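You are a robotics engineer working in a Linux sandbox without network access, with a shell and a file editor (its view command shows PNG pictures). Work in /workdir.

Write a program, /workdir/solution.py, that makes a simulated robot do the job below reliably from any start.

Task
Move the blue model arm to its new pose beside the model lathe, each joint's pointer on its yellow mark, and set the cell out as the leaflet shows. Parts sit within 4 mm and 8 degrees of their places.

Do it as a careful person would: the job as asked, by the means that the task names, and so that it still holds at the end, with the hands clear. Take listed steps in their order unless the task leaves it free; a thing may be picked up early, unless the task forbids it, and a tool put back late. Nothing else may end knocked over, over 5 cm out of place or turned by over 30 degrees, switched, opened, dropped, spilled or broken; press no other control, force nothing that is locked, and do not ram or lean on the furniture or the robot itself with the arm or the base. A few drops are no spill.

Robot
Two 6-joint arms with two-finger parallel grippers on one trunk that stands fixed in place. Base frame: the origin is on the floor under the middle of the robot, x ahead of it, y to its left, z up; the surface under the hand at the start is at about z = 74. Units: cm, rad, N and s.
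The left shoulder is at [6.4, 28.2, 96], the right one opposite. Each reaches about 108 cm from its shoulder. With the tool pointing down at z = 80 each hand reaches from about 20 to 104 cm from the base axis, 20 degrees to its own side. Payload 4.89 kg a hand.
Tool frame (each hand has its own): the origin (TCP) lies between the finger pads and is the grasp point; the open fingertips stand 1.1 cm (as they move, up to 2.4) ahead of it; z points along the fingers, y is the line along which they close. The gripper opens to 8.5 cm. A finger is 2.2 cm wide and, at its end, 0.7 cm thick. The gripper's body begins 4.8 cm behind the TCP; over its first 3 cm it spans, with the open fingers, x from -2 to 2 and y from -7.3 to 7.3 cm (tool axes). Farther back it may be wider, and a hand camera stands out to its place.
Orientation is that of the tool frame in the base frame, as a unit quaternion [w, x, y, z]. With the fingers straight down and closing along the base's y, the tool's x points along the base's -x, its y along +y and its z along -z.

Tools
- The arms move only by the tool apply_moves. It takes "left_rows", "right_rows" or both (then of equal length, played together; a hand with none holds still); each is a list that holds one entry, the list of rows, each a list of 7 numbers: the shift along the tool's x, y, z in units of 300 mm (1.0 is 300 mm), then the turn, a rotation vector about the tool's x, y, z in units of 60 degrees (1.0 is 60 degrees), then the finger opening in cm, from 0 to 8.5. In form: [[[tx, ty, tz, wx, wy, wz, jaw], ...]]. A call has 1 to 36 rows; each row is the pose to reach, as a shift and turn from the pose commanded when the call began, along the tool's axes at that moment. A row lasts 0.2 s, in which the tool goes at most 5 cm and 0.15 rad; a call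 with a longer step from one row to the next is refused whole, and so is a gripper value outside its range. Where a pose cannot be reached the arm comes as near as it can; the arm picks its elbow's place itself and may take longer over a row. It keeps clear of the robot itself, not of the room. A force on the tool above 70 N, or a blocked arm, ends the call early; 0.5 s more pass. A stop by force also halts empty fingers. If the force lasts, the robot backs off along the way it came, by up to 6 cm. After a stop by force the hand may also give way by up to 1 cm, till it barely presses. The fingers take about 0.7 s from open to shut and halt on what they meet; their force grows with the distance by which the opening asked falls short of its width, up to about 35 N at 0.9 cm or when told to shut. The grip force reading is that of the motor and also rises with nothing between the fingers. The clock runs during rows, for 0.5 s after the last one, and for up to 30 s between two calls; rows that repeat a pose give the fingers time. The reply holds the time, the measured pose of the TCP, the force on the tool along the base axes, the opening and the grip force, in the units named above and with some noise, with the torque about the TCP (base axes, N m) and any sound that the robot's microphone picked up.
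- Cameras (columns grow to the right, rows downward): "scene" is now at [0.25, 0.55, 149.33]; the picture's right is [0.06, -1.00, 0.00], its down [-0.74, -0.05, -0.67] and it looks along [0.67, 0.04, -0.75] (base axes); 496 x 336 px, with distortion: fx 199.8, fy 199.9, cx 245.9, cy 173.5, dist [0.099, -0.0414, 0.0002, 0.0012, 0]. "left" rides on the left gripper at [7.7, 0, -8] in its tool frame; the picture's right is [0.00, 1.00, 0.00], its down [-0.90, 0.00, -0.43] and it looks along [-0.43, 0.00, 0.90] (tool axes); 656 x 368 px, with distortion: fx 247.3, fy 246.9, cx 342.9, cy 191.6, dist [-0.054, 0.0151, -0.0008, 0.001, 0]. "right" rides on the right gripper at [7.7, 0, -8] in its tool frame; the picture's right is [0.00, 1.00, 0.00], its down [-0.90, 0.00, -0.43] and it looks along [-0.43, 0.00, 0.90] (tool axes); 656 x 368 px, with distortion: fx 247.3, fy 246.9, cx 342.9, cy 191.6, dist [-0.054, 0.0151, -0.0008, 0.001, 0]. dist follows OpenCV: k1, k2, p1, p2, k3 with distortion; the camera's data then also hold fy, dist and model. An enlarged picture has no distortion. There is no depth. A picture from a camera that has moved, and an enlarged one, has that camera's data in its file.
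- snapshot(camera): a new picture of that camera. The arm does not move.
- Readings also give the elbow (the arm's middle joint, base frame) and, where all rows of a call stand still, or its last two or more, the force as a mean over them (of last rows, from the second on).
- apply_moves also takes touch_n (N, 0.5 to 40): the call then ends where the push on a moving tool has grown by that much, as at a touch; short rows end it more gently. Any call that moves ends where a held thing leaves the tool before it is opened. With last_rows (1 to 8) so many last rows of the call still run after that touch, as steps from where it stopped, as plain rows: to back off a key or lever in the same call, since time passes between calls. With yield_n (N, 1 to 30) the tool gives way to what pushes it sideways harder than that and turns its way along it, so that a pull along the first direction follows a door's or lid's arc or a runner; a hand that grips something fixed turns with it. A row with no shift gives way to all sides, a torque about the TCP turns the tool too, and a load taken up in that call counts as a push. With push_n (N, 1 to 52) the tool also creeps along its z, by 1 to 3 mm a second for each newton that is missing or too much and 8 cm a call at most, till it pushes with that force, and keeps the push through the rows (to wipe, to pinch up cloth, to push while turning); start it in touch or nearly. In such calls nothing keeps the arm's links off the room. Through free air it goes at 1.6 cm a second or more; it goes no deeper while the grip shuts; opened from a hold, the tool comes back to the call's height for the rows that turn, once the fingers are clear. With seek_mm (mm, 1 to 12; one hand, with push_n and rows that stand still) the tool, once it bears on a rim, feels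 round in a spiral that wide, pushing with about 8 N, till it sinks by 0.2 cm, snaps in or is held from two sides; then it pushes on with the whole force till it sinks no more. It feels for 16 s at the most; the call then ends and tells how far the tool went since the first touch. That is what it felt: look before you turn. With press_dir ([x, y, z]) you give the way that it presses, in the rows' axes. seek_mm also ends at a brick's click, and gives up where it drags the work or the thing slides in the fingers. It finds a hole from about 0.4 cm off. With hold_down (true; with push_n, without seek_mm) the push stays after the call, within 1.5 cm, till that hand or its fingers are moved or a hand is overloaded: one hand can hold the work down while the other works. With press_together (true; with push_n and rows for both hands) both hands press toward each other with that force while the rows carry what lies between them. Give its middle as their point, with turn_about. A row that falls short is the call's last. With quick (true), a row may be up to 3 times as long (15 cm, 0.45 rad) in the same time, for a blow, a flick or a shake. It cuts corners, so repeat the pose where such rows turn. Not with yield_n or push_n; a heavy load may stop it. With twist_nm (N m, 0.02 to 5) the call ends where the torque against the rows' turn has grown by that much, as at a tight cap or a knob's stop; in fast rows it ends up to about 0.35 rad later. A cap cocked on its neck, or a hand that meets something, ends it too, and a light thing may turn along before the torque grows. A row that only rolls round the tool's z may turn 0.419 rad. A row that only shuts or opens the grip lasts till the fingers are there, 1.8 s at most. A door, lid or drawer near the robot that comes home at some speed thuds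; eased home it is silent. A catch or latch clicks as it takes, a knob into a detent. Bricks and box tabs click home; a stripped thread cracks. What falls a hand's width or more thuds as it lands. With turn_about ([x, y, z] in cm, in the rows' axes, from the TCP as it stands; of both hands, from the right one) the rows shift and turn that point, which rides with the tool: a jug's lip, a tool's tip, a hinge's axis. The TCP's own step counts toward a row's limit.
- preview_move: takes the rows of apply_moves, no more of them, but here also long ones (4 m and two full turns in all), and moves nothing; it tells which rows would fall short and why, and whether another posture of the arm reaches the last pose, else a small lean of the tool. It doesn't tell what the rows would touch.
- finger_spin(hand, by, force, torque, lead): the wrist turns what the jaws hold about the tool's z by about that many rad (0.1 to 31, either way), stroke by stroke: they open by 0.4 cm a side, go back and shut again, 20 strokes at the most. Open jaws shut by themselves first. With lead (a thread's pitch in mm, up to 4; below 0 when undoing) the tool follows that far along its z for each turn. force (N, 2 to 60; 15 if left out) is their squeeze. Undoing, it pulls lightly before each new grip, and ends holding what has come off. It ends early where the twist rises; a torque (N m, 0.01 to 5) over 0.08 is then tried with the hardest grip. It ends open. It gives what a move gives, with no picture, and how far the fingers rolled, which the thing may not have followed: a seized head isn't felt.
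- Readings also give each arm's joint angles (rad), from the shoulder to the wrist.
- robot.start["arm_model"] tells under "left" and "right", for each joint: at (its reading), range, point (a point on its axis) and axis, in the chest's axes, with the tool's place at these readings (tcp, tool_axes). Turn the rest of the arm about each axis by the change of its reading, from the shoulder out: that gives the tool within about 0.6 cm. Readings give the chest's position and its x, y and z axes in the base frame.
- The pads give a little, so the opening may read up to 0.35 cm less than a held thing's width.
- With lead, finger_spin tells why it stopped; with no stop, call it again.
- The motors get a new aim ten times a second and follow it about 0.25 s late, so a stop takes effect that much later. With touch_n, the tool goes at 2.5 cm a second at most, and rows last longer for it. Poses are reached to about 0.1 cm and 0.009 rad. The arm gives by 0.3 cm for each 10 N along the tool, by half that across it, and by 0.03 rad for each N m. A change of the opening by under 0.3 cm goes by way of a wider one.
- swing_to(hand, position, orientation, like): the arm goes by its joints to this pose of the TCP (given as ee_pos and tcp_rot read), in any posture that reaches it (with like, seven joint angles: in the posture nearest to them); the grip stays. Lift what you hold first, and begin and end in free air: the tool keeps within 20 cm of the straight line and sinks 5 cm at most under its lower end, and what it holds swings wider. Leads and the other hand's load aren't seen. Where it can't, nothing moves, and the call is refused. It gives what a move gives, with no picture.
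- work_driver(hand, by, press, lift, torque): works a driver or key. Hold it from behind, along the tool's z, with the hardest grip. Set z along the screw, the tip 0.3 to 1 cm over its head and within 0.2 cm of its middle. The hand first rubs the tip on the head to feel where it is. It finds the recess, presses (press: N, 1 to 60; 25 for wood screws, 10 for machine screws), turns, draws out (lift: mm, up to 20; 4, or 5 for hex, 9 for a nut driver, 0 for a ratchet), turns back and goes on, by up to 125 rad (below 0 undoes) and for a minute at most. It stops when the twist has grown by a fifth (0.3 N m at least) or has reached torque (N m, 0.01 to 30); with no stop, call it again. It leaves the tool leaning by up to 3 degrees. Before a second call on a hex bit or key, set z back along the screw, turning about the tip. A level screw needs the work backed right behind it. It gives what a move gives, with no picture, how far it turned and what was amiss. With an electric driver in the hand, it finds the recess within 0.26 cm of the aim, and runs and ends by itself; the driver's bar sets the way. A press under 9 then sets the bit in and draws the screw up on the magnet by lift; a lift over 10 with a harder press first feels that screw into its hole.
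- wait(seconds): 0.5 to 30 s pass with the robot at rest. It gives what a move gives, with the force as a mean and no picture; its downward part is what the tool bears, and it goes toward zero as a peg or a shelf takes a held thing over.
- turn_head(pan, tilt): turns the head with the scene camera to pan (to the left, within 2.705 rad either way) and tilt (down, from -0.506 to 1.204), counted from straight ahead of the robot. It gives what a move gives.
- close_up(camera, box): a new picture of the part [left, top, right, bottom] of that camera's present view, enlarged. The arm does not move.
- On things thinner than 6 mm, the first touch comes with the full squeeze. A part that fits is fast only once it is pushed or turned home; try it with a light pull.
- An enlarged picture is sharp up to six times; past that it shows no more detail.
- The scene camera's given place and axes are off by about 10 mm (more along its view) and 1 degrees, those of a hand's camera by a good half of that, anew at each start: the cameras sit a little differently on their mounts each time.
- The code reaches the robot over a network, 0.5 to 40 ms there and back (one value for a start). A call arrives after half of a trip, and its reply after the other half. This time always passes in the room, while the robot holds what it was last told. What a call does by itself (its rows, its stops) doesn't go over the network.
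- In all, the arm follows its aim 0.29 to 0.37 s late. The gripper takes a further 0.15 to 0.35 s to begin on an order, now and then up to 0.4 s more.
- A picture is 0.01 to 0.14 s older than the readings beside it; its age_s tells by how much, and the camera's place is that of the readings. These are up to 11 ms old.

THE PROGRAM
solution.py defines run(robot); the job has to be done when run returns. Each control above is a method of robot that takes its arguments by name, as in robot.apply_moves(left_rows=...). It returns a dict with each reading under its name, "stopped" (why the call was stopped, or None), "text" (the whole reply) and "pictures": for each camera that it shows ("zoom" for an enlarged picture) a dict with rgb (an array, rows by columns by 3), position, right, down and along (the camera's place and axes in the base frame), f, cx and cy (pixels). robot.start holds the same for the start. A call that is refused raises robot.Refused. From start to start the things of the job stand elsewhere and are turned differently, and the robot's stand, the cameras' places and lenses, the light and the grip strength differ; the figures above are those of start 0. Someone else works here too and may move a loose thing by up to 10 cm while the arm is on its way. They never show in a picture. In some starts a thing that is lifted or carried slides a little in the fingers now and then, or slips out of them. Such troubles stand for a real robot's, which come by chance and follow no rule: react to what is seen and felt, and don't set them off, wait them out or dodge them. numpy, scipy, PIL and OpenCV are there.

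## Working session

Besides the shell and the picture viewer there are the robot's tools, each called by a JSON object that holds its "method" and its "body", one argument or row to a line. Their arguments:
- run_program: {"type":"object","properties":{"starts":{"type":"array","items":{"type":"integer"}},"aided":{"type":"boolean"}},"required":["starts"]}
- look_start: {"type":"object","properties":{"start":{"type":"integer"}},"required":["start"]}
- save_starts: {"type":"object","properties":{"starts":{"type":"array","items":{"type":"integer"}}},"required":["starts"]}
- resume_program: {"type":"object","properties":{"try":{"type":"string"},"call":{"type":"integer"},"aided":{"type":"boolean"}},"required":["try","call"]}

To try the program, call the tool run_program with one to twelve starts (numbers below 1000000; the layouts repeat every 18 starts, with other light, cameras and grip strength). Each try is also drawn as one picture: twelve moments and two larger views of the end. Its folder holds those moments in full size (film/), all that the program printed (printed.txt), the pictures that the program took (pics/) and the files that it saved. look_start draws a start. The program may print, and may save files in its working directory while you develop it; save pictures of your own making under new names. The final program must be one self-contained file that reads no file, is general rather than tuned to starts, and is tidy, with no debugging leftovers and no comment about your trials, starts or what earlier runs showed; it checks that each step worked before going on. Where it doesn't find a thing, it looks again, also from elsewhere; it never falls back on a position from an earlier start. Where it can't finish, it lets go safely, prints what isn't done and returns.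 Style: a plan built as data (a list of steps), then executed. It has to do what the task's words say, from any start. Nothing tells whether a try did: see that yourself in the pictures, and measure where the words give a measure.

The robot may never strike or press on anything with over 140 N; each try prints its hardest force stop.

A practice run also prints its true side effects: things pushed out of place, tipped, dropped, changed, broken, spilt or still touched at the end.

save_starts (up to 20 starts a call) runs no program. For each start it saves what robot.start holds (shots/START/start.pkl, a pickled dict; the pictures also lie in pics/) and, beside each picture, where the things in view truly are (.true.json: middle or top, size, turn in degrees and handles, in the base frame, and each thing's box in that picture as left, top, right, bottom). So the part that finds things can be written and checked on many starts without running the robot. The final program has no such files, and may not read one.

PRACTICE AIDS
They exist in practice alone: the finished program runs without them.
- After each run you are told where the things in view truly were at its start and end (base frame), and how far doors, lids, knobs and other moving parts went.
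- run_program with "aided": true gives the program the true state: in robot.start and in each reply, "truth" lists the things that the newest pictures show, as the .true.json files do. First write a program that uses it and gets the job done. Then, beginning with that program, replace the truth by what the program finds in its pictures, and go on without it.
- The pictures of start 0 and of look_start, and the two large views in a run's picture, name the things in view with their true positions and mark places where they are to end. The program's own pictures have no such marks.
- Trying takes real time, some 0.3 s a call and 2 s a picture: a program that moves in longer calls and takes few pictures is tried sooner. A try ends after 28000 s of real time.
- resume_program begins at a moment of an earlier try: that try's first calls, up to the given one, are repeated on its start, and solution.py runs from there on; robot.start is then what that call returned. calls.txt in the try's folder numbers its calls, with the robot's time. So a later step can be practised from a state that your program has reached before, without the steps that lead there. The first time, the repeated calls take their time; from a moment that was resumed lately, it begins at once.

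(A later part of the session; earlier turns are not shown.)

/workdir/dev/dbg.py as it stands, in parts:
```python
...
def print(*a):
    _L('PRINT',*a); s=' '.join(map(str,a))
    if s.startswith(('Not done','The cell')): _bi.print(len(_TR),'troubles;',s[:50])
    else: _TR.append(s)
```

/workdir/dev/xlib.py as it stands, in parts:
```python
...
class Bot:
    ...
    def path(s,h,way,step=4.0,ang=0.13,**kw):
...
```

View /tmp/ends.png

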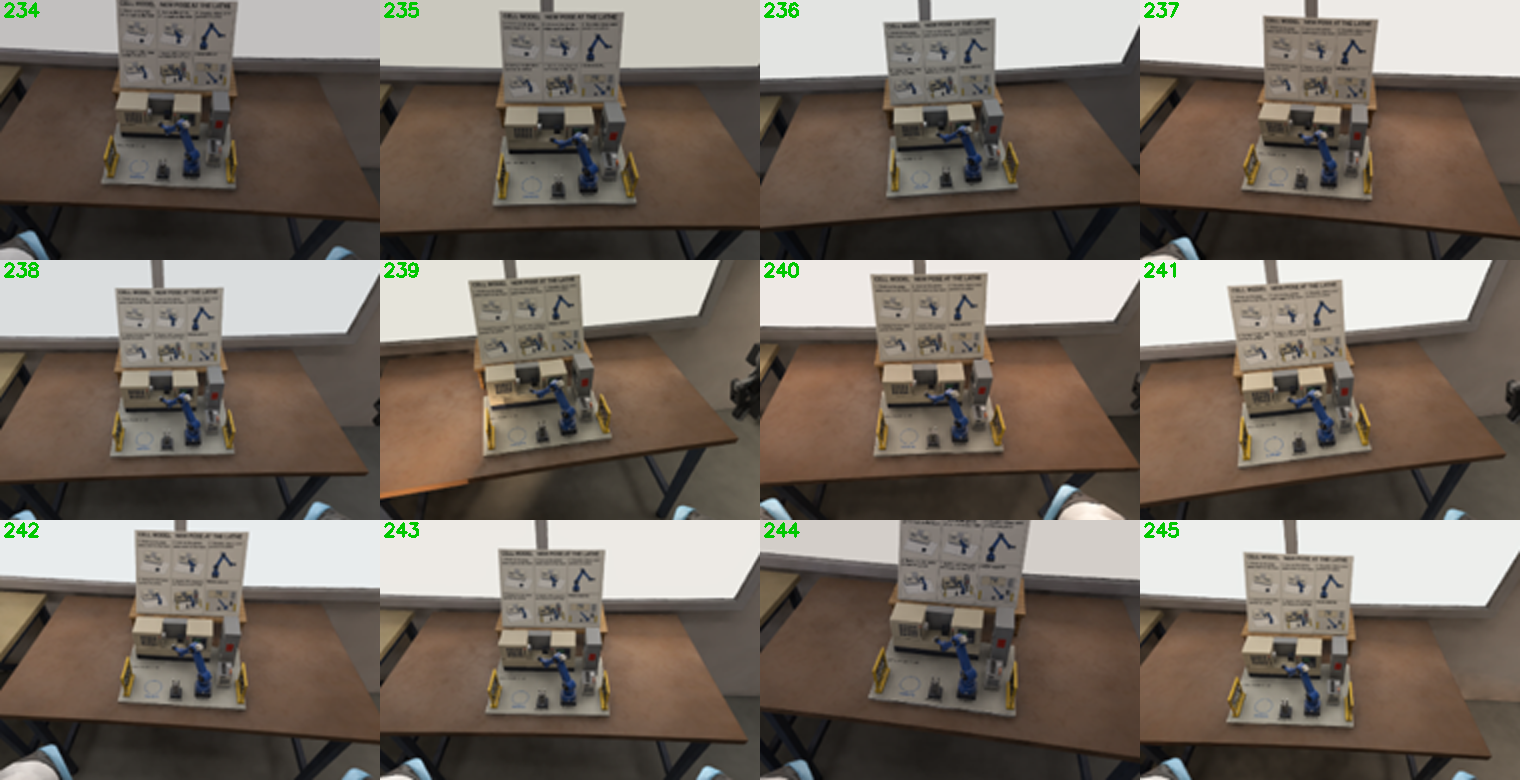

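{"method": "run_program", "body": {
  "starts": [246,247,248,249,250,251,264,265,266,267,268,269]
}}

```text
start 246: the program ran to its end; ended at 964 s after 462 calls; force stops 0; side effects: none; picture: runs/037_start246/film.png
truly, at the start (base frame, cm): model plinth middle [69.8, -35.0, 75.6], turned -22.0 degrees; model station middle [54.8, -35.0, 77.9], turned -71.0 degrees; model drilling machine middle [81.7, -36.8, 82.2], turned 137.0 degrees; model magazine middle [61.2, 24.6, 77.5], turned 17.0 degrees; model fence middle [82.6, 23.3, 79.0], turned -92.0 degrees; model fence middle [58.8, 34.8, 79.0], turned -107.0 degrees; blue model arm middle [51.2, 5.1, 75.1], turned -67.0 degrees; model forearm middle [50.7, 6.3, 86.7], turned to 60.0 degrees (shut -75.0, open 60.0); model upper arm middle [49.9, 8.3, 85.6], turned to -31.9 degrees (shut -60.0, open 75.0); model wrist middle [52.9, 0.9, 82.9], turned to 15.3 degrees (shut -90.0, open 90.0); model turret middle [51.2, 5.1, 79.1], turned to 0.0 degrees (shut -165.0, open 165.0)
truly, at the end (base frame, cm): model plinth middle [60.5, -12.5, 76.8], turned -90.0 degrees; model station middle [66.5, -20.0, 79.1], turned -90.0 degrees; model drilling machine middle [77.8, -21.5, 83.4], turned -90.0 degrees; model magazine middle [58.5, -3.0, 78.7], turned -90.0 degrees; model fence middle [61.0, -25.5, 80.2], turned -90.0 degrees; model fence middle [61.0, 14.3, 80.2], turned -90.0 degrees; blue model arm middle [60.5, -12.5, 78.5], turned -91.0 degrees
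truly, parts that move: model forearm turns from -75 (shut) to 60 (open) degrees: 60 at the start, 14.6 to 60 on the way, 15.5 at the end; model upper arm turns from -60 (shut) to 75 (open) degrees: -31.9 at the start, -31.9 to 31 on the way, 30.4 at the end; model wrist turns from -90 (shut) to 90 (open) degrees: 15.3 at the start, -45.4 to 15.3 on the way, -44.8 at the end; model turret turns from -165 (shut) to 165 (open) degrees: 0 at the start, -0.2 to 135.5 on the way, 135.2 at the end
The cell is set out.

start 247: the program ran to its end; ended at 1225 s after 565 calls; force stops 0; side effects: none; picture: runs/037_start247/film.png
truly, at the start (base frame, cm): model plinth middle [41.1, -26.8, 75.6], turned -176.0 degrees; model station middle [60.4, -23.5, 77.9], turned 145.0 degrees; model drilling machine middle [73.0, -32.8, 82.2], turned 76.0 degrees; model magazine middle [43.4, 35.3, 77.5], turned 59.0 degrees; model fence middle [72.2, 31.4, 79.0], turned -119.0 degrees; model fence middle [57.9, 43.3, 79.0], turned -122.0 degrees; blue model arm middle [50.2, 11.3, 76.3], turned 49.0 degrees; model forearm middle [49.5, 10.4, 87.9], turned to 60.0 degrees (shut -75.0, open 60.0); model upper arm middle [48.1, 8.8, 86.9], turned to -30.0 degrees (shut -60.0, open 75.0); model wrist middle [53.2, 14.8, 84.0], turned to 15.0 degrees (shut -90.0, open 90.0); model turret middle [50.2, 11.3, 80.3], turned to 0.0 degrees (shut -165.0, open 165.0)
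truly, at the end (base frame, cm): model plinth middle [50.5, -2.5, 76.8], turned -90.0 degrees; model station middle [56.5, -10.0, 79.1], turned -90.0 degrees; model drilling machine middle [67.8, -11.5, 83.4], turned -90.0 degrees; model magazine middle [48.5, 7.0, 78.7], turned 90.0 degrees; model fence middle [51.0, -15.5, 80.2], turned -90.0 degrees; model fence middle [51.0, 24.3, 80.2], turned -90.0 degrees; blue model arm middle [50.4, -2.5, 78.5], turned -90.0 degrees
truly, parts that move: model forearm turns from -75 (shut) to 60 (open) degrees: 60 at the start, 14.8 to 60 on the way, 15.4 at the end; model upper arm turns from -60 (shut) to 75 (open) degrees: -30 at the start, -30.2 to 30.8 on the way, 30.8 at the end; model wrist turns from -90 (shut) to 90 (open) degrees: 15 at the start, -46.2 to 15.4 on the way, -44.8 at the end; model turret turns from -165 (shut) to 165 (open) degrees: 0 at the start, -1.1 to 134.9 on the way, 134.9 at the end
set the magazine on its pegs: the pictures do not show the magazine where it was
The cell is set out.

start 248: the program ran to its end; ended at 1100 s after 526 calls; force stops 0; side effects: none; picture: runs/037_start248/film.png
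truly, at the start (base frame, cm): model plinth middle [64.5, -40.0, 75.6], turned -52.0 degrees; model station middle [69.9, -29.5, 77.9], turned -178.0 degrees; model drilling machine middle [81.5, -35.8, 82.2], turned -78.0 degrees; model magazine middle [75.9, 44.8, 77.5], turned -104.0 degrees; model fence middle [93.2, 29.2, 79.0], turned -125.0 degrees; model fence middle [78.7, 30.6, 79.0], turned -79.0 degrees; blue model arm middle [80.8, 12.9, 76.3], turned 85.0 degrees; model forearm middle [80.7, 11.8, 87.9], turned to 60.0 degrees (shut -75.0, open 60.0); model upper arm middle [80.6, 9.7, 86.9], turned to -30.0 degrees (shut -60.0, open 75.0); model wrist middle [81.2, 17.5, 84.0], turned to 15.0 degrees (shut -90.0, open 90.0); model turret middle [80.8, 12.9, 80.3], turned to 0.0 degrees (shut -165.0, open 165.0)
truly, at the end (base frame, cm): model plinth middle [70.5, -7.5, 76.8], turned -90.0 degrees; model station middle [76.5, -15.0, 79.1], turned -90.0 degrees; model drilling machine middle [87.8, -16.5, 83.4], turned -90.0 degrees; model magazine middle [68.5, 2.0, 78.7], turned -90.0 degrees; model fence middle [71.0, 19.3, 80.2], turned -90.0 degrees; model fence middle [71.0, -20.5, 80.2], turned -90.0 degrees; blue model arm middle [70.5, -7.5, 78.5], turned -89.0 degrees
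truly, parts that move: model forearm turns from -75 (shut) to 60 (open) degrees: 60 at the start, 14.9 to 60 on the way, 16.2 at the end; model upper arm turns from -60 (shut) to 75 (open) degrees: -30 at the start, -30.6 to 30.8 on the way, 30.2 at the end; model wrist turns from -90 (shut) to 90 (open) degrees: 15 at the start, -46.8 to 15.1 on the way, -44.8 at the end; model turret turns from -165 (shut) to 165 (open) degrees: 0 at the start, -0.6 to 134.3 on the way, 134.3 at the end
The cell is set out.

start 249: the program ran to its end; ended at 996 s after 486 calls; force stops 0; side effects: none; picture: runs/037_start249/film.png
truly, at the start (base frame, cm): model plinth middle [47.5, -30.6, 75.6], turned -161.0 degrees; model station middle [65.3, -32.0, 77.9], turned 1.0 degrees; model drilling machine middle [80.2, -25.3, 82.2], turned 1.0 degrees; model magazine middle [55.9, 36.2, 77.5], turned 17.0 degrees; model fence middle [77.7, 30.6, 79.0], turned -91.0 degrees; model fence middle [66.6, 42.1, 79.0], turned -108.0 degrees; blue model arm middle [65.5, 15.2, 76.3], turned -78.0 degrees; model forearm middle [65.2, 16.3, 87.9], turned to 60.0 degrees (shut -75.0, open 60.0); model upper arm middle [64.8, 18.4, 86.9], turned to -30.0 degrees (shut -60.0, open 75.0); model wrist middle [66.4, 10.7, 84.0], turned to 15.0 degrees (shut -90.0, open 90.0); model turret middle [65.5, 15.2, 80.3], turned to 0.0 degrees (shut -165.0, open 165.0)
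truly, at the end (base frame, cm): model plinth middle [55.5, -2.4, 76.8], turned -90.0 degrees; model station middle [61.5, -10.0, 79.1], turned -90.0 degrees; model drilling machine middle [72.8, -11.5, 83.4], turned -90.0 degrees; model magazine middle [53.5, 7.0, 78.7], turned 90.0 degrees; model fence middle [56.0, -15.5, 80.2], turned -90.0 degrees; model fence middle [56.0, 24.3, 80.2], turned -90.0 degrees; blue model arm middle [55.5, -2.4, 78.5], turned -90.0 degrees
truly, parts that move: model forearm turns from -75 (shut) to 60 (open) degrees: 60 at the start, 14.2 to 60 on the way, 15.4 at the end; model upper arm turns from -60 (shut) to 75 (open) degrees: -30 at the start, -30.2 to 30.8 on the way, 30.4 at the end; model wrist turns from -90 (shut) to 90 (open) degrees: 15 at the start, -46.9 to 15.1 on the way, -44.8 at the end; model turret turns from -165 (shut) to 165 (open) degrees: 0 at the start, -0.1 to 135.2 on the way, 135.1 at the end
The cell is set out.

start 250: the program ran to its end; ended at 1087 s after 526 calls; force stops 0; side effects: none; picture: runs/037_start250/film.png
truly, at the start (base frame, cm): model plinth middle [50.3, -35.0, 75.6], turned 70.0 degrees; model station middle [62.3, -38.5, 77.9], turned -76.0 degrees; model drilling machine middle [74.5, -34.0, 82.2], turned 71.0 degrees; model magazine middle [71.0, 41.1, 77.5], turned -76.0 degrees; model fence middle [61.6, 27.9, 79.0], turned -74.0 degrees; model fence middle [79.0, 30.2, 79.0], turned -65.0 degrees; blue model arm middle [60.7, -4.5, 76.3], turned -179.0 degrees; model forearm middle [61.8, -4.4, 87.9], turned to 60.0 degrees (shut -75.0, open 60.0); model upper arm middle [64.0, -4.4, 86.9], turned to -30.0 degrees (shut -60.0, open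 75.0); model wrist middle [56.1, -4.5, 84.0], turned to 15.0 degrees (shut -90.0, open 90.0); model turret middle [60.7, -4.5, 80.3], turned to 0.0 degrees (shut -165.0, open 165.0)
truly, at the end (base frame, cm): model plinth middle [55.5, -7.5, 76.8], turned -90.0 degrees; model station middle [61.5, -15.0, 79.1], turned -90.0 degrees; model drilling machine middle [72.8, -16.5, 83.4], turned -90.0 degrees; model magazine middle [53.5, 2.1, 78.7], turned -90.0 degrees; model fence middle [56.0, -20.5, 80.2], turned -90.0 degrees; model fence middle [56.0, 19.3, 80.2], turned -90.0 degrees; blue model arm middle [55.5, -7.4, 78.5], turned -90.0 degrees
truly, parts that move: model forearm turns from -75 (shut) to 60 (open) degrees: 60 at the start, 14.2 to 60 on the way, 15.3 at the end; model upper arm turns from -60 (shut) to 75 (open) degrees: -30 at the start, -30.3 to 30.6 on the way, 30.4 at the end; model wrist turns from -90 (shut) to 90 (open) degrees: 15 at the start, -46 to 15.1 on the way, -44.8 at the end; model turret turns from -165 (shut) to 165 (open) degrees: 0 at the start, -0.3 to 134.9 on the way, 134.9 at the end
The cell is set out.

start 251: the program ran to its end; ended at 1008 s after 498 calls; force stops 0; side effects: none; picture: runs/037_start251/film.png
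truly, at the start (base frame, cm): model plinth middle [55.4, -34.7, 75.6], turned -123.0 degrees; model station middle [62.3, -24.1, 77.9], turned -155.0 degrees; model drilling machine middle [74.1, -36.2, 82.2], turned -164.0 degrees; model magazine middle [54.6, 37.0, 77.5], turned -85.0 degrees; model fence middle [72.7, 33.1, 79.0], turned -102.0 degrees; model fence middle [79.2, 38.5, 79.0], turned -83.0 degrees; blue model arm middle [65.5, 13.1, 76.3], turned 22.0 degrees; model forearm middle [64.4, 12.7, 87.9], turned to 60.0 degrees (shut -75.0, open 60.0); model upper arm middle [62.4, 11.9, 86.9], turned to -30.0 degrees (shut -60.0, open 75.0); model wrist middle [69.7, 14.9, 84.0], turned to 15.0 degrees (shut -90.0, open 90.0); model turret middle [65.5, 13.1, 80.3], turned to 0.0 degrees (shut -165.0, open 165.0)
truly, at the end (base frame, cm): model plinth middle [60.5, -2.5, 76.8], turned -90.0 degrees; model station middle [66.5, -10.0, 79.1], turned -90.0 degrees; model drilling machine middle [77.8, -11.5, 83.4], turned -90.0 degrees; model magazine middle [58.5, 7.0, 78.7], turned -90.0 degrees; model fence middle [61.0, -15.5, 80.2], turned -90.0 degrees; model fence middle [61.0, 24.3, 80.2], turned -90.0 degrees; blue model arm middle [60.5, -2.5, 78.5], turned -90.0 degrees
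truly, parts that move: model forearm turns from -75 (shut) to 60 (open) degrees: 60 at the start, 14.2 to 60 on the way, 15.3 at the end; model upper arm turns from -60 (shut) to 75 (open) degrees: -30 at the start, -30.5 to 30.9 on the way, 30.7 at the end; model wrist turns from -90 (shut) to 90 (open) degrees: 15 at the start, -46.8 to 15.1 on the way, -44.8 at the end; model turret turns from -165 (shut) to 165 (open) degrees: 0 at the start, -0.8 to 134.9 on the way, 134.9 at the end
The cell is set out.

start 264: the program ran to its end; ended at 971 s after 466 calls; force stops 0; side effects: none; picture: runs/037_start264/film.png
truly, at the start (base frame, cm): model plinth middle [69.8, -35.0, 75.6], turned -22.0 degrees; model station middle [54.8, -35.0, 77.9], turned -71.0 degrees; model drilling machine middle [81.7, -36.8, 82.2], turned 137.0 degrees; model magazine middle [61.2, 24.6, 77.5], turned 17.0 degrees; model fence middle [82.6, 23.3, 79.0], turned -92.0 degrees; model fence middle [58.8, 34.8, 79.0], turned -107.0 degrees; blue model arm middle [51.2, 5.0, 75.1], turned -67.0 degrees; model forearm middle [50.7, 6.3, 86.7], turned to 60.0 degrees (shut -75.0, open 60.0); model upper arm middle [49.9, 8.2, 85.6], turned to -31.9 degrees (shut -60.0, open 75.0); model wrist middle [52.9, 0.9, 82.9], turned to 15.3 degrees (shut -90.0, open 90.0); model turret middle [51.2, 5.0, 79.1], turned to 0.0 degrees (shut -165.0, open 165.0)
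truly, at the end (base frame, cm): model plinth middle [60.5, -12.5, 76.8], turned -90.0 degrees; model station middle [66.5, -20.0, 79.1], turned -90.0 degrees; model drilling machine middle [77.8, -21.5, 83.4], turned -90.0 degrees; model magazine middle [58.5, -3.0, 78.7], turned -90.0 degrees; model fence middle [61.0, -25.5, 80.2], turned -90.0 degrees; model fence middle [61.0, 14.3, 80.2], turned -90.0 degrees; blue model arm middle [60.5, -12.5, 78.5], turned -90.0 degrees
truly, parts that move: model forearm turns from -75 (shut) to 60 (open) degrees: 60 at the start, 14.8 to 60 on the way, 15.4 at the end; model upper arm turns from -60 (shut) to 75 (open) degrees: -31.9 at the start, -32 to 30.6 on the way, 30.6 at the end; model wrist turns from -90 (shut) to 90 (open) degrees: 15.3 at the start, -47 to 15.3 on the way, -44.8 at the end; model turret turns from -165 (shut) to 165 (open) degrees: 0 at the start, -1.2 to 134.8 on the way, 134.8 at the end
The cell is set out.

start 265: the program ran to its end; ended at 1053 s after 508 calls; force stops 0; side effects: none; picture: runs/037_start265/film.png
truly, at the start (base frame, cm): model plinth middle [41.1, -26.8, 75.6], turned -176.0 degrees; model station middle [60.4, -23.5, 77.9], turned 145.0 degrees; model drilling machine middle [73.0, -32.8, 82.2], turned 76.0 degrees; model magazine middle [43.4, 35.3, 77.5], turned 59.0 degrees; model fence middle [72.2, 31.4, 79.0], turned -119.0 degrees; model fence middle [57.9, 43.3, 79.0], turned -122.0 degrees; blue model arm middle [50.2, 11.3, 76.3], turned 49.0 degrees; model forearm middle [49.5, 10.4, 87.9], turned to 60.0 degrees (shut -75.0, open 60.0); model upper arm middle [48.1, 8.8, 86.9], turned to -30.0 degrees (shut -60.0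, open 75.0); model wrist middle [53.2, 14.8, 84.0], turned to 15.0 degrees (shut -90.0, open 90.0); model turret middle [50.2, 11.3, 80.3], turned to 0.0 degrees (shut -165.0, open 165.0); model leaflet middle [90.9, 5.0, 98.3], turned -90.0 degrees
truly, at the end (base frame, cm): model plinth middle [50.5, -2.5, 76.8], turned -90.0 degrees; model station middle [56.5, -10.0, 79.1], turned -90.0 degrees; model drilling machine middle [67.8, -11.5, 83.4], turned -90.0 degrees; model magazine middle [48.5, 7.0, 78.7], turned 90.0 degrees; model fence middle [51.0, -15.5, 80.2], turned 90.0 degrees; model fence middle [51.0, 24.3, 80.2], turned -90.0 degrees; blue model arm middle [50.4, -2.5, 78.5], turned -90.0 degrees
truly, parts that move: model forearm turns from -75 (shut) to 60 (open) degrees: 60 at the start, 15 to 60 on the way, 15.5 at the end; model upper arm turns from -60 (shut) to 75 (open) degrees: -30 at the start, -30.1 to 30.8 on the way, 30.4 at the end; model wrist turns from -90 (shut) to 90 (open) degrees: 15 at the start, -46.1 to 15.2 on the way, -44.8 at the end; model turret turns from -165 (shut) to 165 (open) degrees: 0 at the start, -0.4 to 134.5 on the way, 134.5 at the end
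The cell is set out.

start 266: the program ran to its end; ended at 1105 s after 521 calls; force stops 0; side effects: none; picture: runs/037_start266/film.png
truly, at the start (base frame, cm): model plinth middle [64.5, -40.0, 75.6], turned -52.0 degrees; model station middle [69.9, -29.5, 77.9], turned -178.0 degrees; model drilling machine middle [81.5, -35.8, 82.2], turned -78.0 degrees; model magazine middle [75.9, 44.8, 77.5], turned -104.0 degrees; model fence middle [93.2, 29.2, 79.0], turned -125.0 degrees; model fence middle [78.7, 30.6, 79.0], turned -79.0 degrees; blue model arm middle [80.8, 12.9, 76.3], turned 85.0 degrees; model forearm middle [80.7, 11.8, 87.9], turned to 60.0 degrees (shut -75.0, open 60.0); model wrist middle [81.2, 17.5, 84.0], turned to 15.0 degrees (shut -90.0, open 90.0); model upper arm middle [80.6, 9.7, 86.9], turned to -30.0 degrees (shut -60.0, open 75.0); model turret middle [80.8, 12.9, 80.3], turned to 0.0 degrees (shut -165.0, open 165.0)
truly, at the end (base frame, cm): model plinth middle [70.5, -7.5, 76.8], turned -90.0 degrees; model station middle [76.5, -15.0, 79.1], turned -90.0 degrees; model drilling machine middle [87.8, -16.5, 83.4], turned -90.0 degrees; model magazine middle [68.5, 2.0, 78.7], turned -90.0 degrees; model fence middle [71.0, 19.3, 80.2], turned -90.0 degrees; model fence middle [71.0, -20.5, 80.2], turned -90.0 degrees; blue model arm middle [70.5, -7.5, 78.5], turned -90.0 degrees
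truly, parts that move: model forearm turns from -75 (shut) to 60 (open) degrees: 60 at the start, 14.9 to 60 on the way, 16 at the end; model wrist turns from -90 (shut) to 90 (open) degrees: 15 at the start, -46.7 to 15.1 on the way, -44.8 at the end; model upper arm turns from -60 (shut) to 75 (open) degrees: -30 at the start, -30.3 to 31.1 on the way, 30.3 at the end; model turret turns from -165 (shut) to 165 (open) degrees: 0 at the start, -0.5 to 135 on the way, 135 at the end
The cell is set out.

start 267: the program ran to its end; ended at 1089 s after 515 calls; force stops 0; side effects: none; picture: runs/037_start267/film.png
truly, at the start (base frame, cm): model plinth middle [47.5, -30.6, 75.6], turned -161.0 degrees; model station middle [65.3, -32.1, 77.9], turned 1.0 degrees; model drilling machine middle [80.2, -25.4, 82.2], turned 1.0 degrees; model magazine middle [55.9, 36.2, 77.5], turned 17.0 degrees; model fence middle [77.8, 30.5, 79.0], turned -91.0 degrees; model fence middle [66.6, 42.1, 79.0], turned -108.0 degrees; blue model arm middle [65.5, 15.2, 76.3], turned -78.0 degrees; model forearm middle [65.2, 16.3, 87.9], turned to 60.0 degrees (shut -75.0, open 60.0); model upper arm middle [64.8, 18.4, 86.9], turned to -30.0 degrees (shut -60.0, open 75.0); model wrist middle [66.4, 10.7, 84.0], turned to 15.0 degrees (shut -90.0, open 90.0); model turret middle [65.5, 15.2, 80.3], turned to 0.0 degrees (shut -165.0, open 165.0)
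truly, at the end (base frame, cm): model plinth middle [55.5, -2.5, 76.8], turned -90.0 degrees; model station middle [61.5, -10.0, 79.1], turned -90.0 degrees; model drilling machine middle [72.8, -11.5, 83.4], turned -90.0 degrees; model magazine middle [53.5, 7.0, 78.7], turned -90.0 degrees; model fence middle [56.0, -15.5, 80.2], turned -90.0 degrees; model fence middle [56.0, 24.3, 80.2], turned -90.0 degrees; blue model arm middle [55.5, -2.4, 78.5], turned -90.0 degrees
truly, parts that move: model forearm turns from -75 (shut) to 60 (open) degrees: 60 at the start, 14.5 to 60 on the way, 15.5 at the end; model upper arm turns from -60 (shut) to 75 (open) degrees: -30 at the start, -30.1 to 31.6 on the way, 31.6 at the end; model wrist turns from -90 (shut) to 90 (open) degrees: 15 at the start, -48.2 to 15.1 on the way, -44.8 at the end; model turret turns from -165 (shut) to 165 (open) degrees: 0 at the start, -0.3 to 135.2 on the way, 135.1 at the end
The cell is set out.

start 268: the program ran to its end; ended at 1067 s after 526 calls; force stops 0; side effects: none; picture: runs/037_start268/film.png
truly, at the start (base frame, cm): model plinth middle [50.3, -35.0, 75.6], turned 70.0 degrees; model station middle [62.3, -38.5, 77.9], turned -76.0 degrees; model drilling machine middle [74.5, -34.0, 82.2], turned 71.0 degrees; model magazine middle [71.0, 41.1, 77.5], turned -76.0 degrees; model fence middle [61.6, 27.9, 79.0], turned -74.0 degrees; model fence middle [79.0, 30.2, 79.0], turned -65.0 degrees; blue model arm middle [60.7, -4.5, 76.3], turned -179.0 degrees; model forearm middle [61.8, -4.4, 87.9], turned to 60.0 degrees (shut -75.0, open 60.0); model upper arm middle [64.0, -4.4, 86.9], turned to -30.0 degrees (shut -60.0, open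 75.0); model wrist middle [56.1, -4.5, 84.0], turned to 15.0 degrees (shut -90.0, open 90.0); model turret middle [60.7, -4.5, 80.3], turned to 0.0 degrees (shut -165.0, open 165.0)
truly, at the end (base frame, cm): model plinth middle [55.5, -7.5, 76.8], turned -90.0 degrees; model station middle [61.5, -15.0, 79.1], turned -90.0 degrees; model drilling machine middle [72.8, -16.5, 83.4], turned -90.0 degrees; model magazine middle [53.5, 2.0, 78.7], turned -90.0 degrees; model fence middle [56.0, -20.5, 80.2], turned -90.0 degrees; model fence middle [56.0, 19.3, 80.2], turned -90.0 degrees; blue model arm middle [55.5, -7.5, 78.5], turned -90.0 degrees
truly, parts that move: model forearm turns from -75 (shut) to 60 (open) degrees: 60 at the start, 14.6 to 60 on the way, 15.4 at the end; model upper arm turns from -60 (shut) to 75 (open) degrees: -30 at the start, -30.3 to 30.6 on the way, 30.4 at the end; model wrist turns from -90 (shut) to 90 (open) degrees: 15 at the start, -45.6 to 15.2 on the way, -44.8 at the end; model turret turns from -165 (shut) to 165 (open) degrees: 0 at the start, -0.4 to 135.4 on the way, 135.2 at the end
The cell is set out.

start 269: the program ran to its end; ended at 1033 s after 510 calls; force stops 0; side effects: none; picture: runs/037_start269/film.png
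truly, at the start (base frame, cm): model plinth middle [55.4, -34.7, 75.6], turned -123.0 degrees; model station middle [62.3, -24.0, 77.9], turned -155.0 degrees; model drilling machine middle [74.2, -36.2, 82.2], turned -164.0 degrees; model magazine middle [54.6, 37.0, 77.5], turned -85.0 degrees; model fence middle [72.7, 33.1, 79.0], turned -102.0 degrees; model fence middle [79.2, 38.5, 79.0], turned -83.0 degrees; blue model arm middle [65.5, 13.2, 76.3], turned 22.0 degrees; model forearm middle [64.4, 12.7, 87.9], turned to 60.0 degrees (shut -75.0, open 60.0); model upper arm middle [62.4, 11.9, 86.9], turned to -30.0 degrees (shut -60.0, open 75.0); model wrist middle [69.7, 14.9, 84.0], turned to 15.0 degrees (shut -90.0, open 90.0); model turret middle [65.5, 13.2, 80.3], turned to 0.0 degrees (shut -165.0, open 165.0)
truly, at the end (base frame, cm): model plinth middle [60.5, -2.5, 76.8], turned -90.0 degrees; model station middle [66.5, -10.0, 79.1], turned -90.0 degrees; model drilling machine middle [77.8, -11.5, 83.4], turned -90.0 degrees; model magazine middle [58.5, 7.0, 78.7], turned -90.0 degrees; model fence middle [61.0, -15.5, 80.2], turned -90.0 degrees; model fence middle [61.0, 24.3, 80.2], turned -90.0 degrees; blue model arm middle [60.5, -2.5, 78.5], turned -90.0 degrees
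truly, parts that move: model forearm turns from -75 (shut) to 60 (open) degrees: 60 at the start, 13.8 to 60 on the way, 15.2 at the end; model upper arm turns from -60 (shut) to 75 (open) degrees: -30 at the start, -30.1 to 31.8 on the way, 30.6 at the end; model wrist turns from -90 (shut) to 90 (open) degrees: 15 at the start, -47.3 to 15.1 on the way, -44.8 at the end; model turret turns from -165 (shut) to 165 (open) degrees: 0 at the start, -0.3 to 135.2 on the way, 135.1 at the end
The cell is set out.
```

```bash
cd /workdir && python3 - <<'EOF'
import cv2,glob,json,os,numpy as np
ims=[]
for f in sorted(glob.glob('runs/037_*/film.png')):
    im=cv2.imread(f)[430:560,1030:1220]
    im=cv2.resize(im,None,fx=2,fy=2,interpolation=cv2.INTER_CUBIC); cv2.putText(im,f[14:17],(3,16),0,.6,(0,200,0),2); ims.append(im)
cv2.imwrite('/tmp/ends.png',np.vstack([np.hstack(ims[i:i+4]) for i in (0,4,8)]))
rows=[]
for r in ('247','265'):
    fs=sorted(glob.glob(f'runs/037_start{r}/pics/*_zoom.png'),key=lambda f:int(os.path.basename(f).split('_')[0]))[-12:]
    print(r,[os.path.basename(f) for f in fs])
    t=[]
    for f in fs:
        im=cv2.imread(f); p=json.load(open(f[:-4]+'.json'))
        if p['down'][2]>.05: im=im[::-1,::-1]
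        s=min(260/im.shape[1],260/im.shape[0]); im=cv2.resize(im,None,fx=s,fy=s,interpolation=cv2.INTER_AREA)
        c=np.zeros((262,262,3),np.uint8); c[:im.shape[0],:im.shape[1]]=im; cv2.putText(c,r,(3,16),0,.6,(0,200,0),2); t.append(c)
    rows+=[np.hstack(t[:6]),np.hstack(t[6:])]
cv2.imwrite('/tmp/close.png',np.vstack(rows))
EOF
cmp solution.py runs/037_start265/solution.py && echo "same as tried"
```

```text
247 ['579_zoom.png', '583_zoom.png', '586_zoom.png', '588_zoom.png', '591_zoom.png', '593_zoom.png', '596_zoom.png', '599_zoom.png', '604_zoom.png', '607_zoom.png', '611_zoom.png', '615_zoom.png']
265 ['519_zoom.png', '523_zoom.png', '526_zoom.png', '528_zoom.png', '531_zoom.png', '535_zoom.png', '538_zoom.png', '542_zoom.png', '546_zoom.png', '548_zoom.png', '552_zoom.png', '556_zoom.png']
same as tried
```

View /tmp/ends.png

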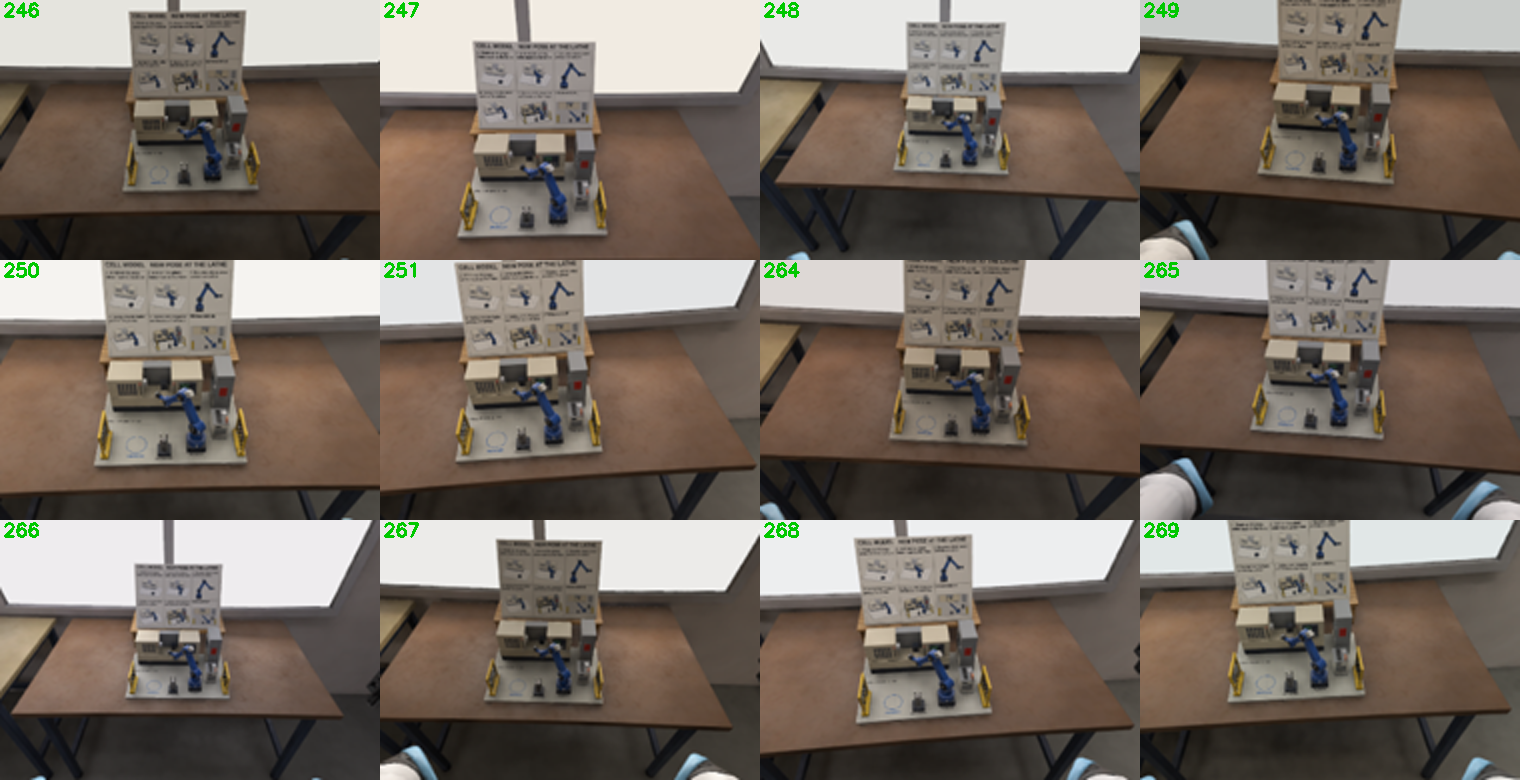

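View /tmp/close.png

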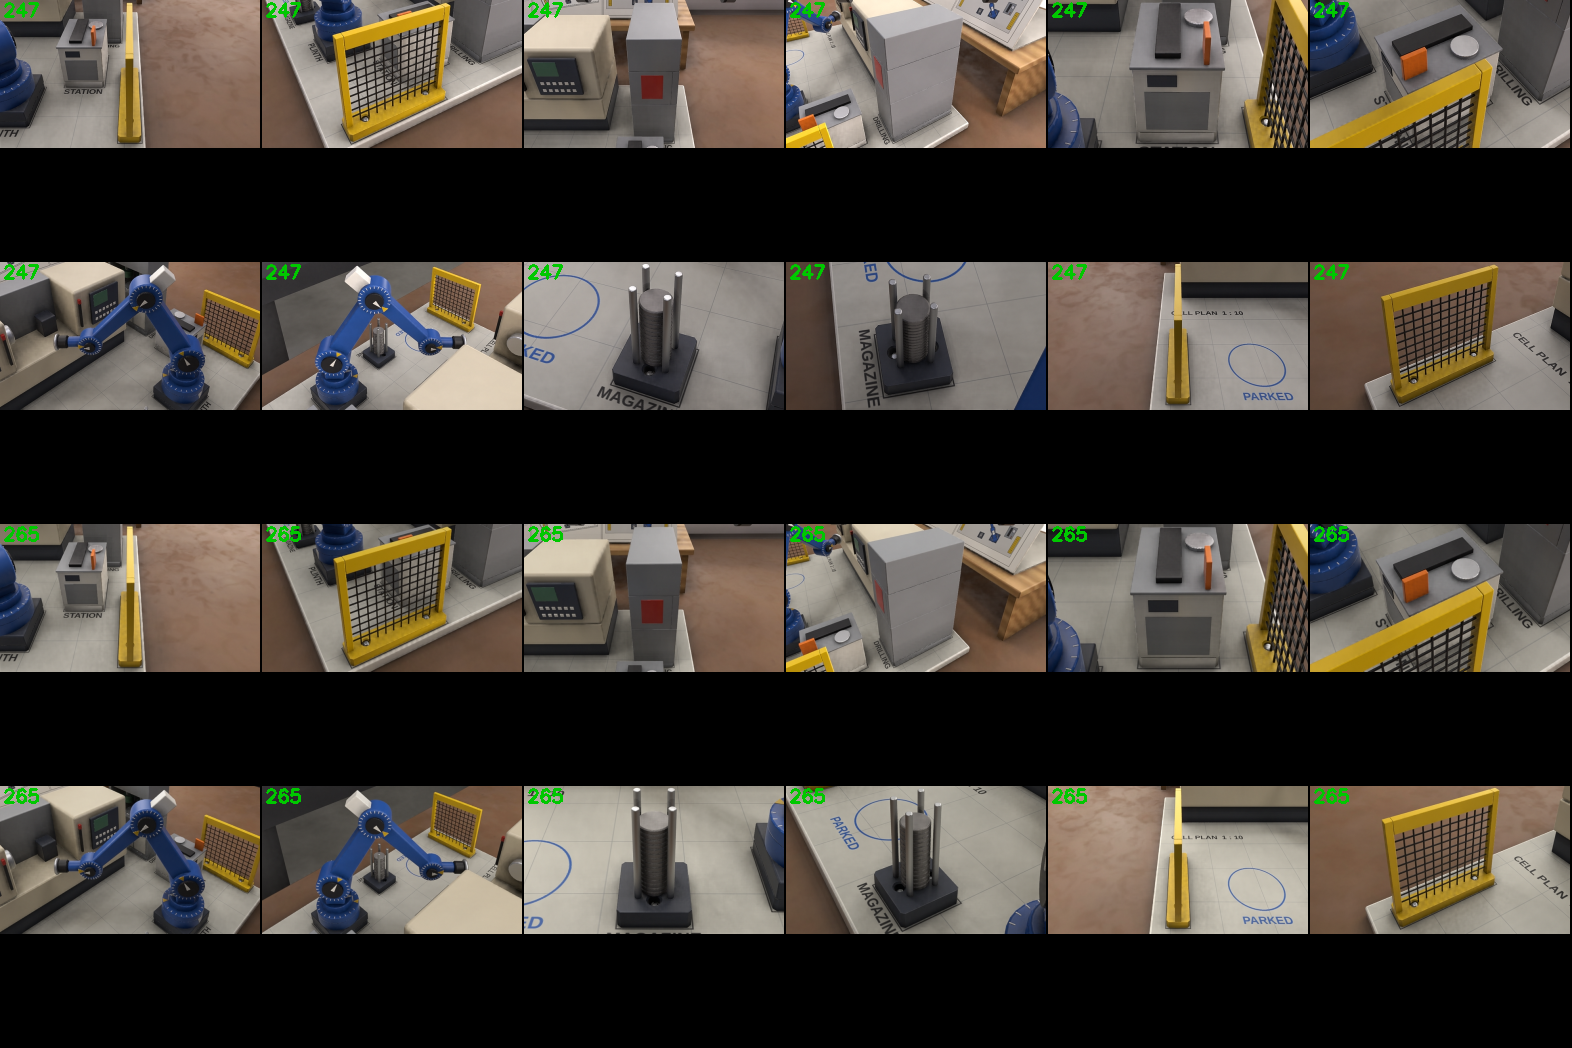

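```bash
cd /workdir && python3 - <<'EOF'
import cv2,glob,json,os,numpy as np
t=[]
for d in sorted(glob.glob('runs/037_*')):
    f=sorted(glob.glob(d+'/pics/*_zoom.png'),key=lambda f:int(os.path.basename(f).split('_')[0]))[-5]
    im=cv2.imread(f); p=json.load(open(f[:-4]+'.json'))
    if p['down'][2]>.05: im=im[::-1,::-1]
    b=(im[...,0].astype(int)>1.8*im[...,2]+12).astype(np.uint8); b=cv2.morphologyEx(b,cv2.MORPH_OPEN,np.ones((5,5),np.uint8))
    ys,xs=np.nonzero(b); im=im[max(0,ys.min()-8):ys.max()+8,max(0,xs.min()-8):xs.max()+8]
    s=min(400/im.shape[1],400/im.shape[0]); im=cv2.resize(im,None,fx=s,fy=s,interpolation=cv2.INTER_CUBIC)
    im=(255*(im/255.)**.7).astype(np.uint8)
    c=np.zeros((402,402,3),np.uint8); c[:im.shape[0],:im.shape[1]]=im; cv2.putText(c,d[-3:],(3,16),0,.6,(0,200,0),2); t.append(c)
cv2.imwrite('/tmp/dials.png',np.vstack([np.hstack(t[i:i+4]) for i in (0,4,8)]))
EOF
```

```text
(no output)
```

View /tmp/dials.png

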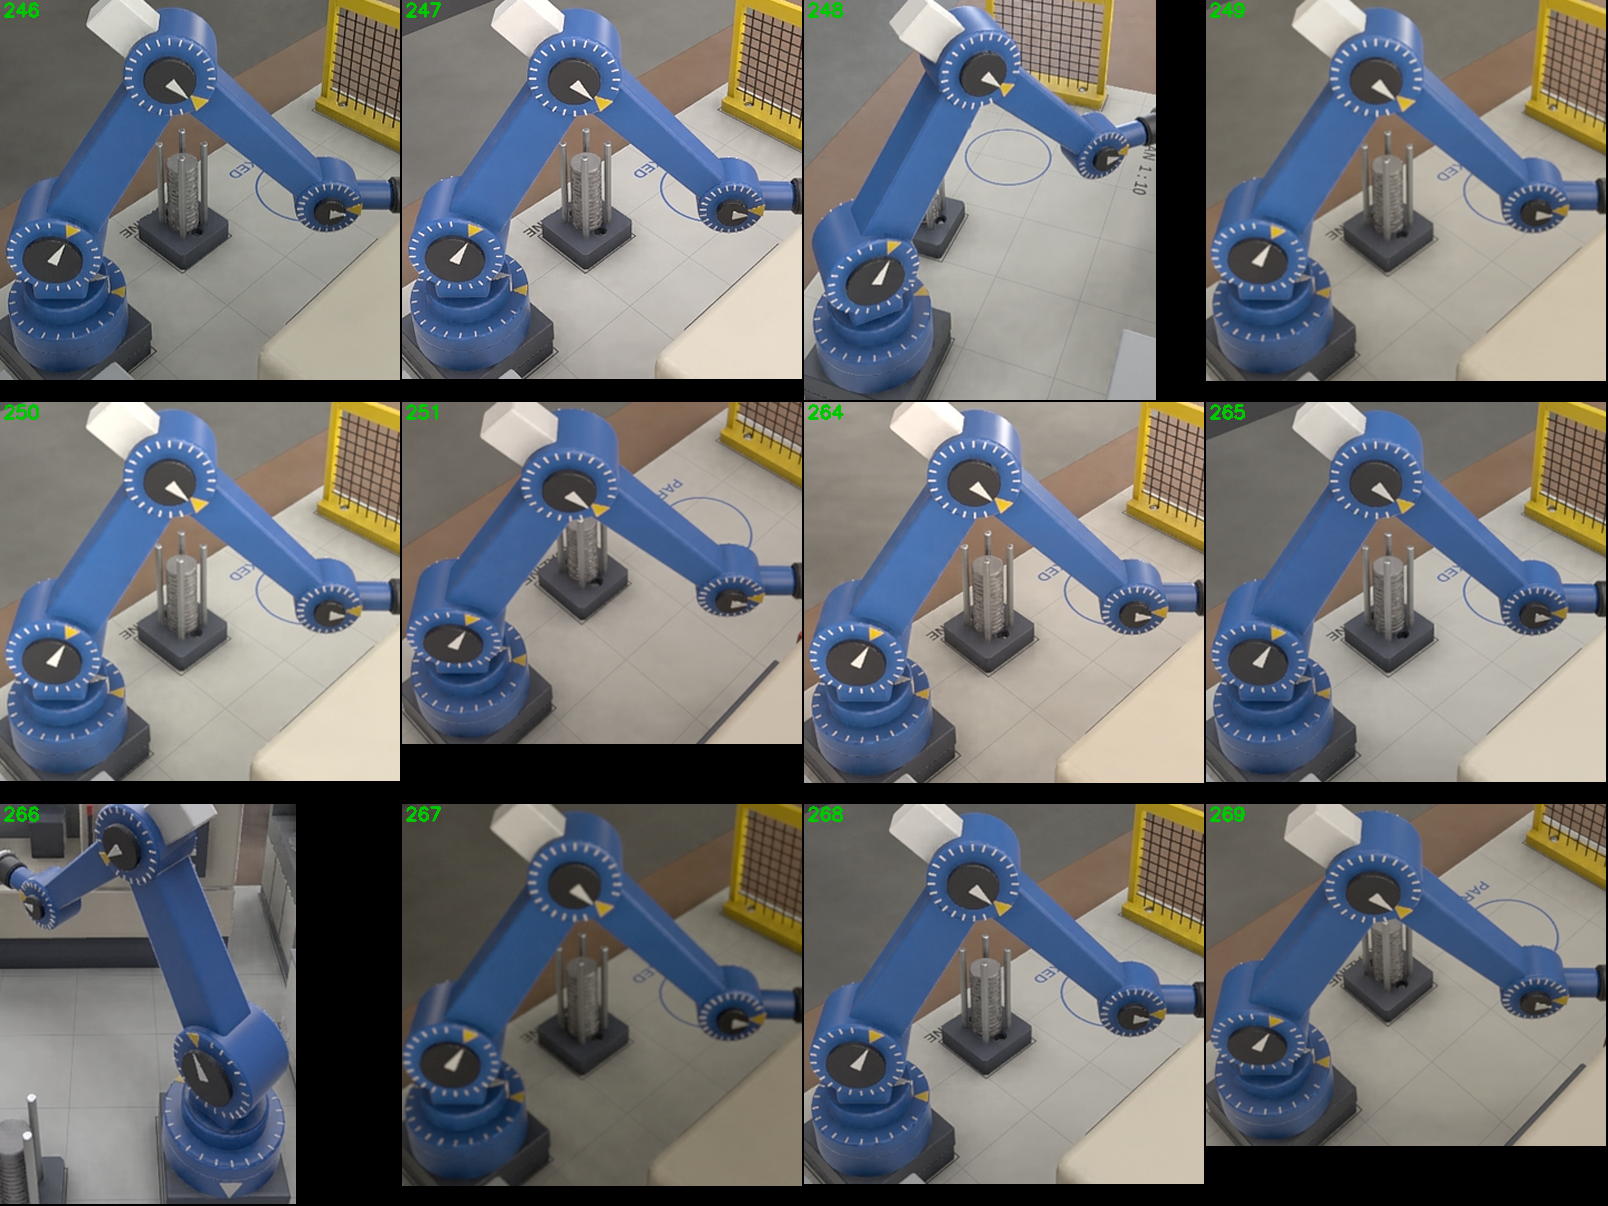

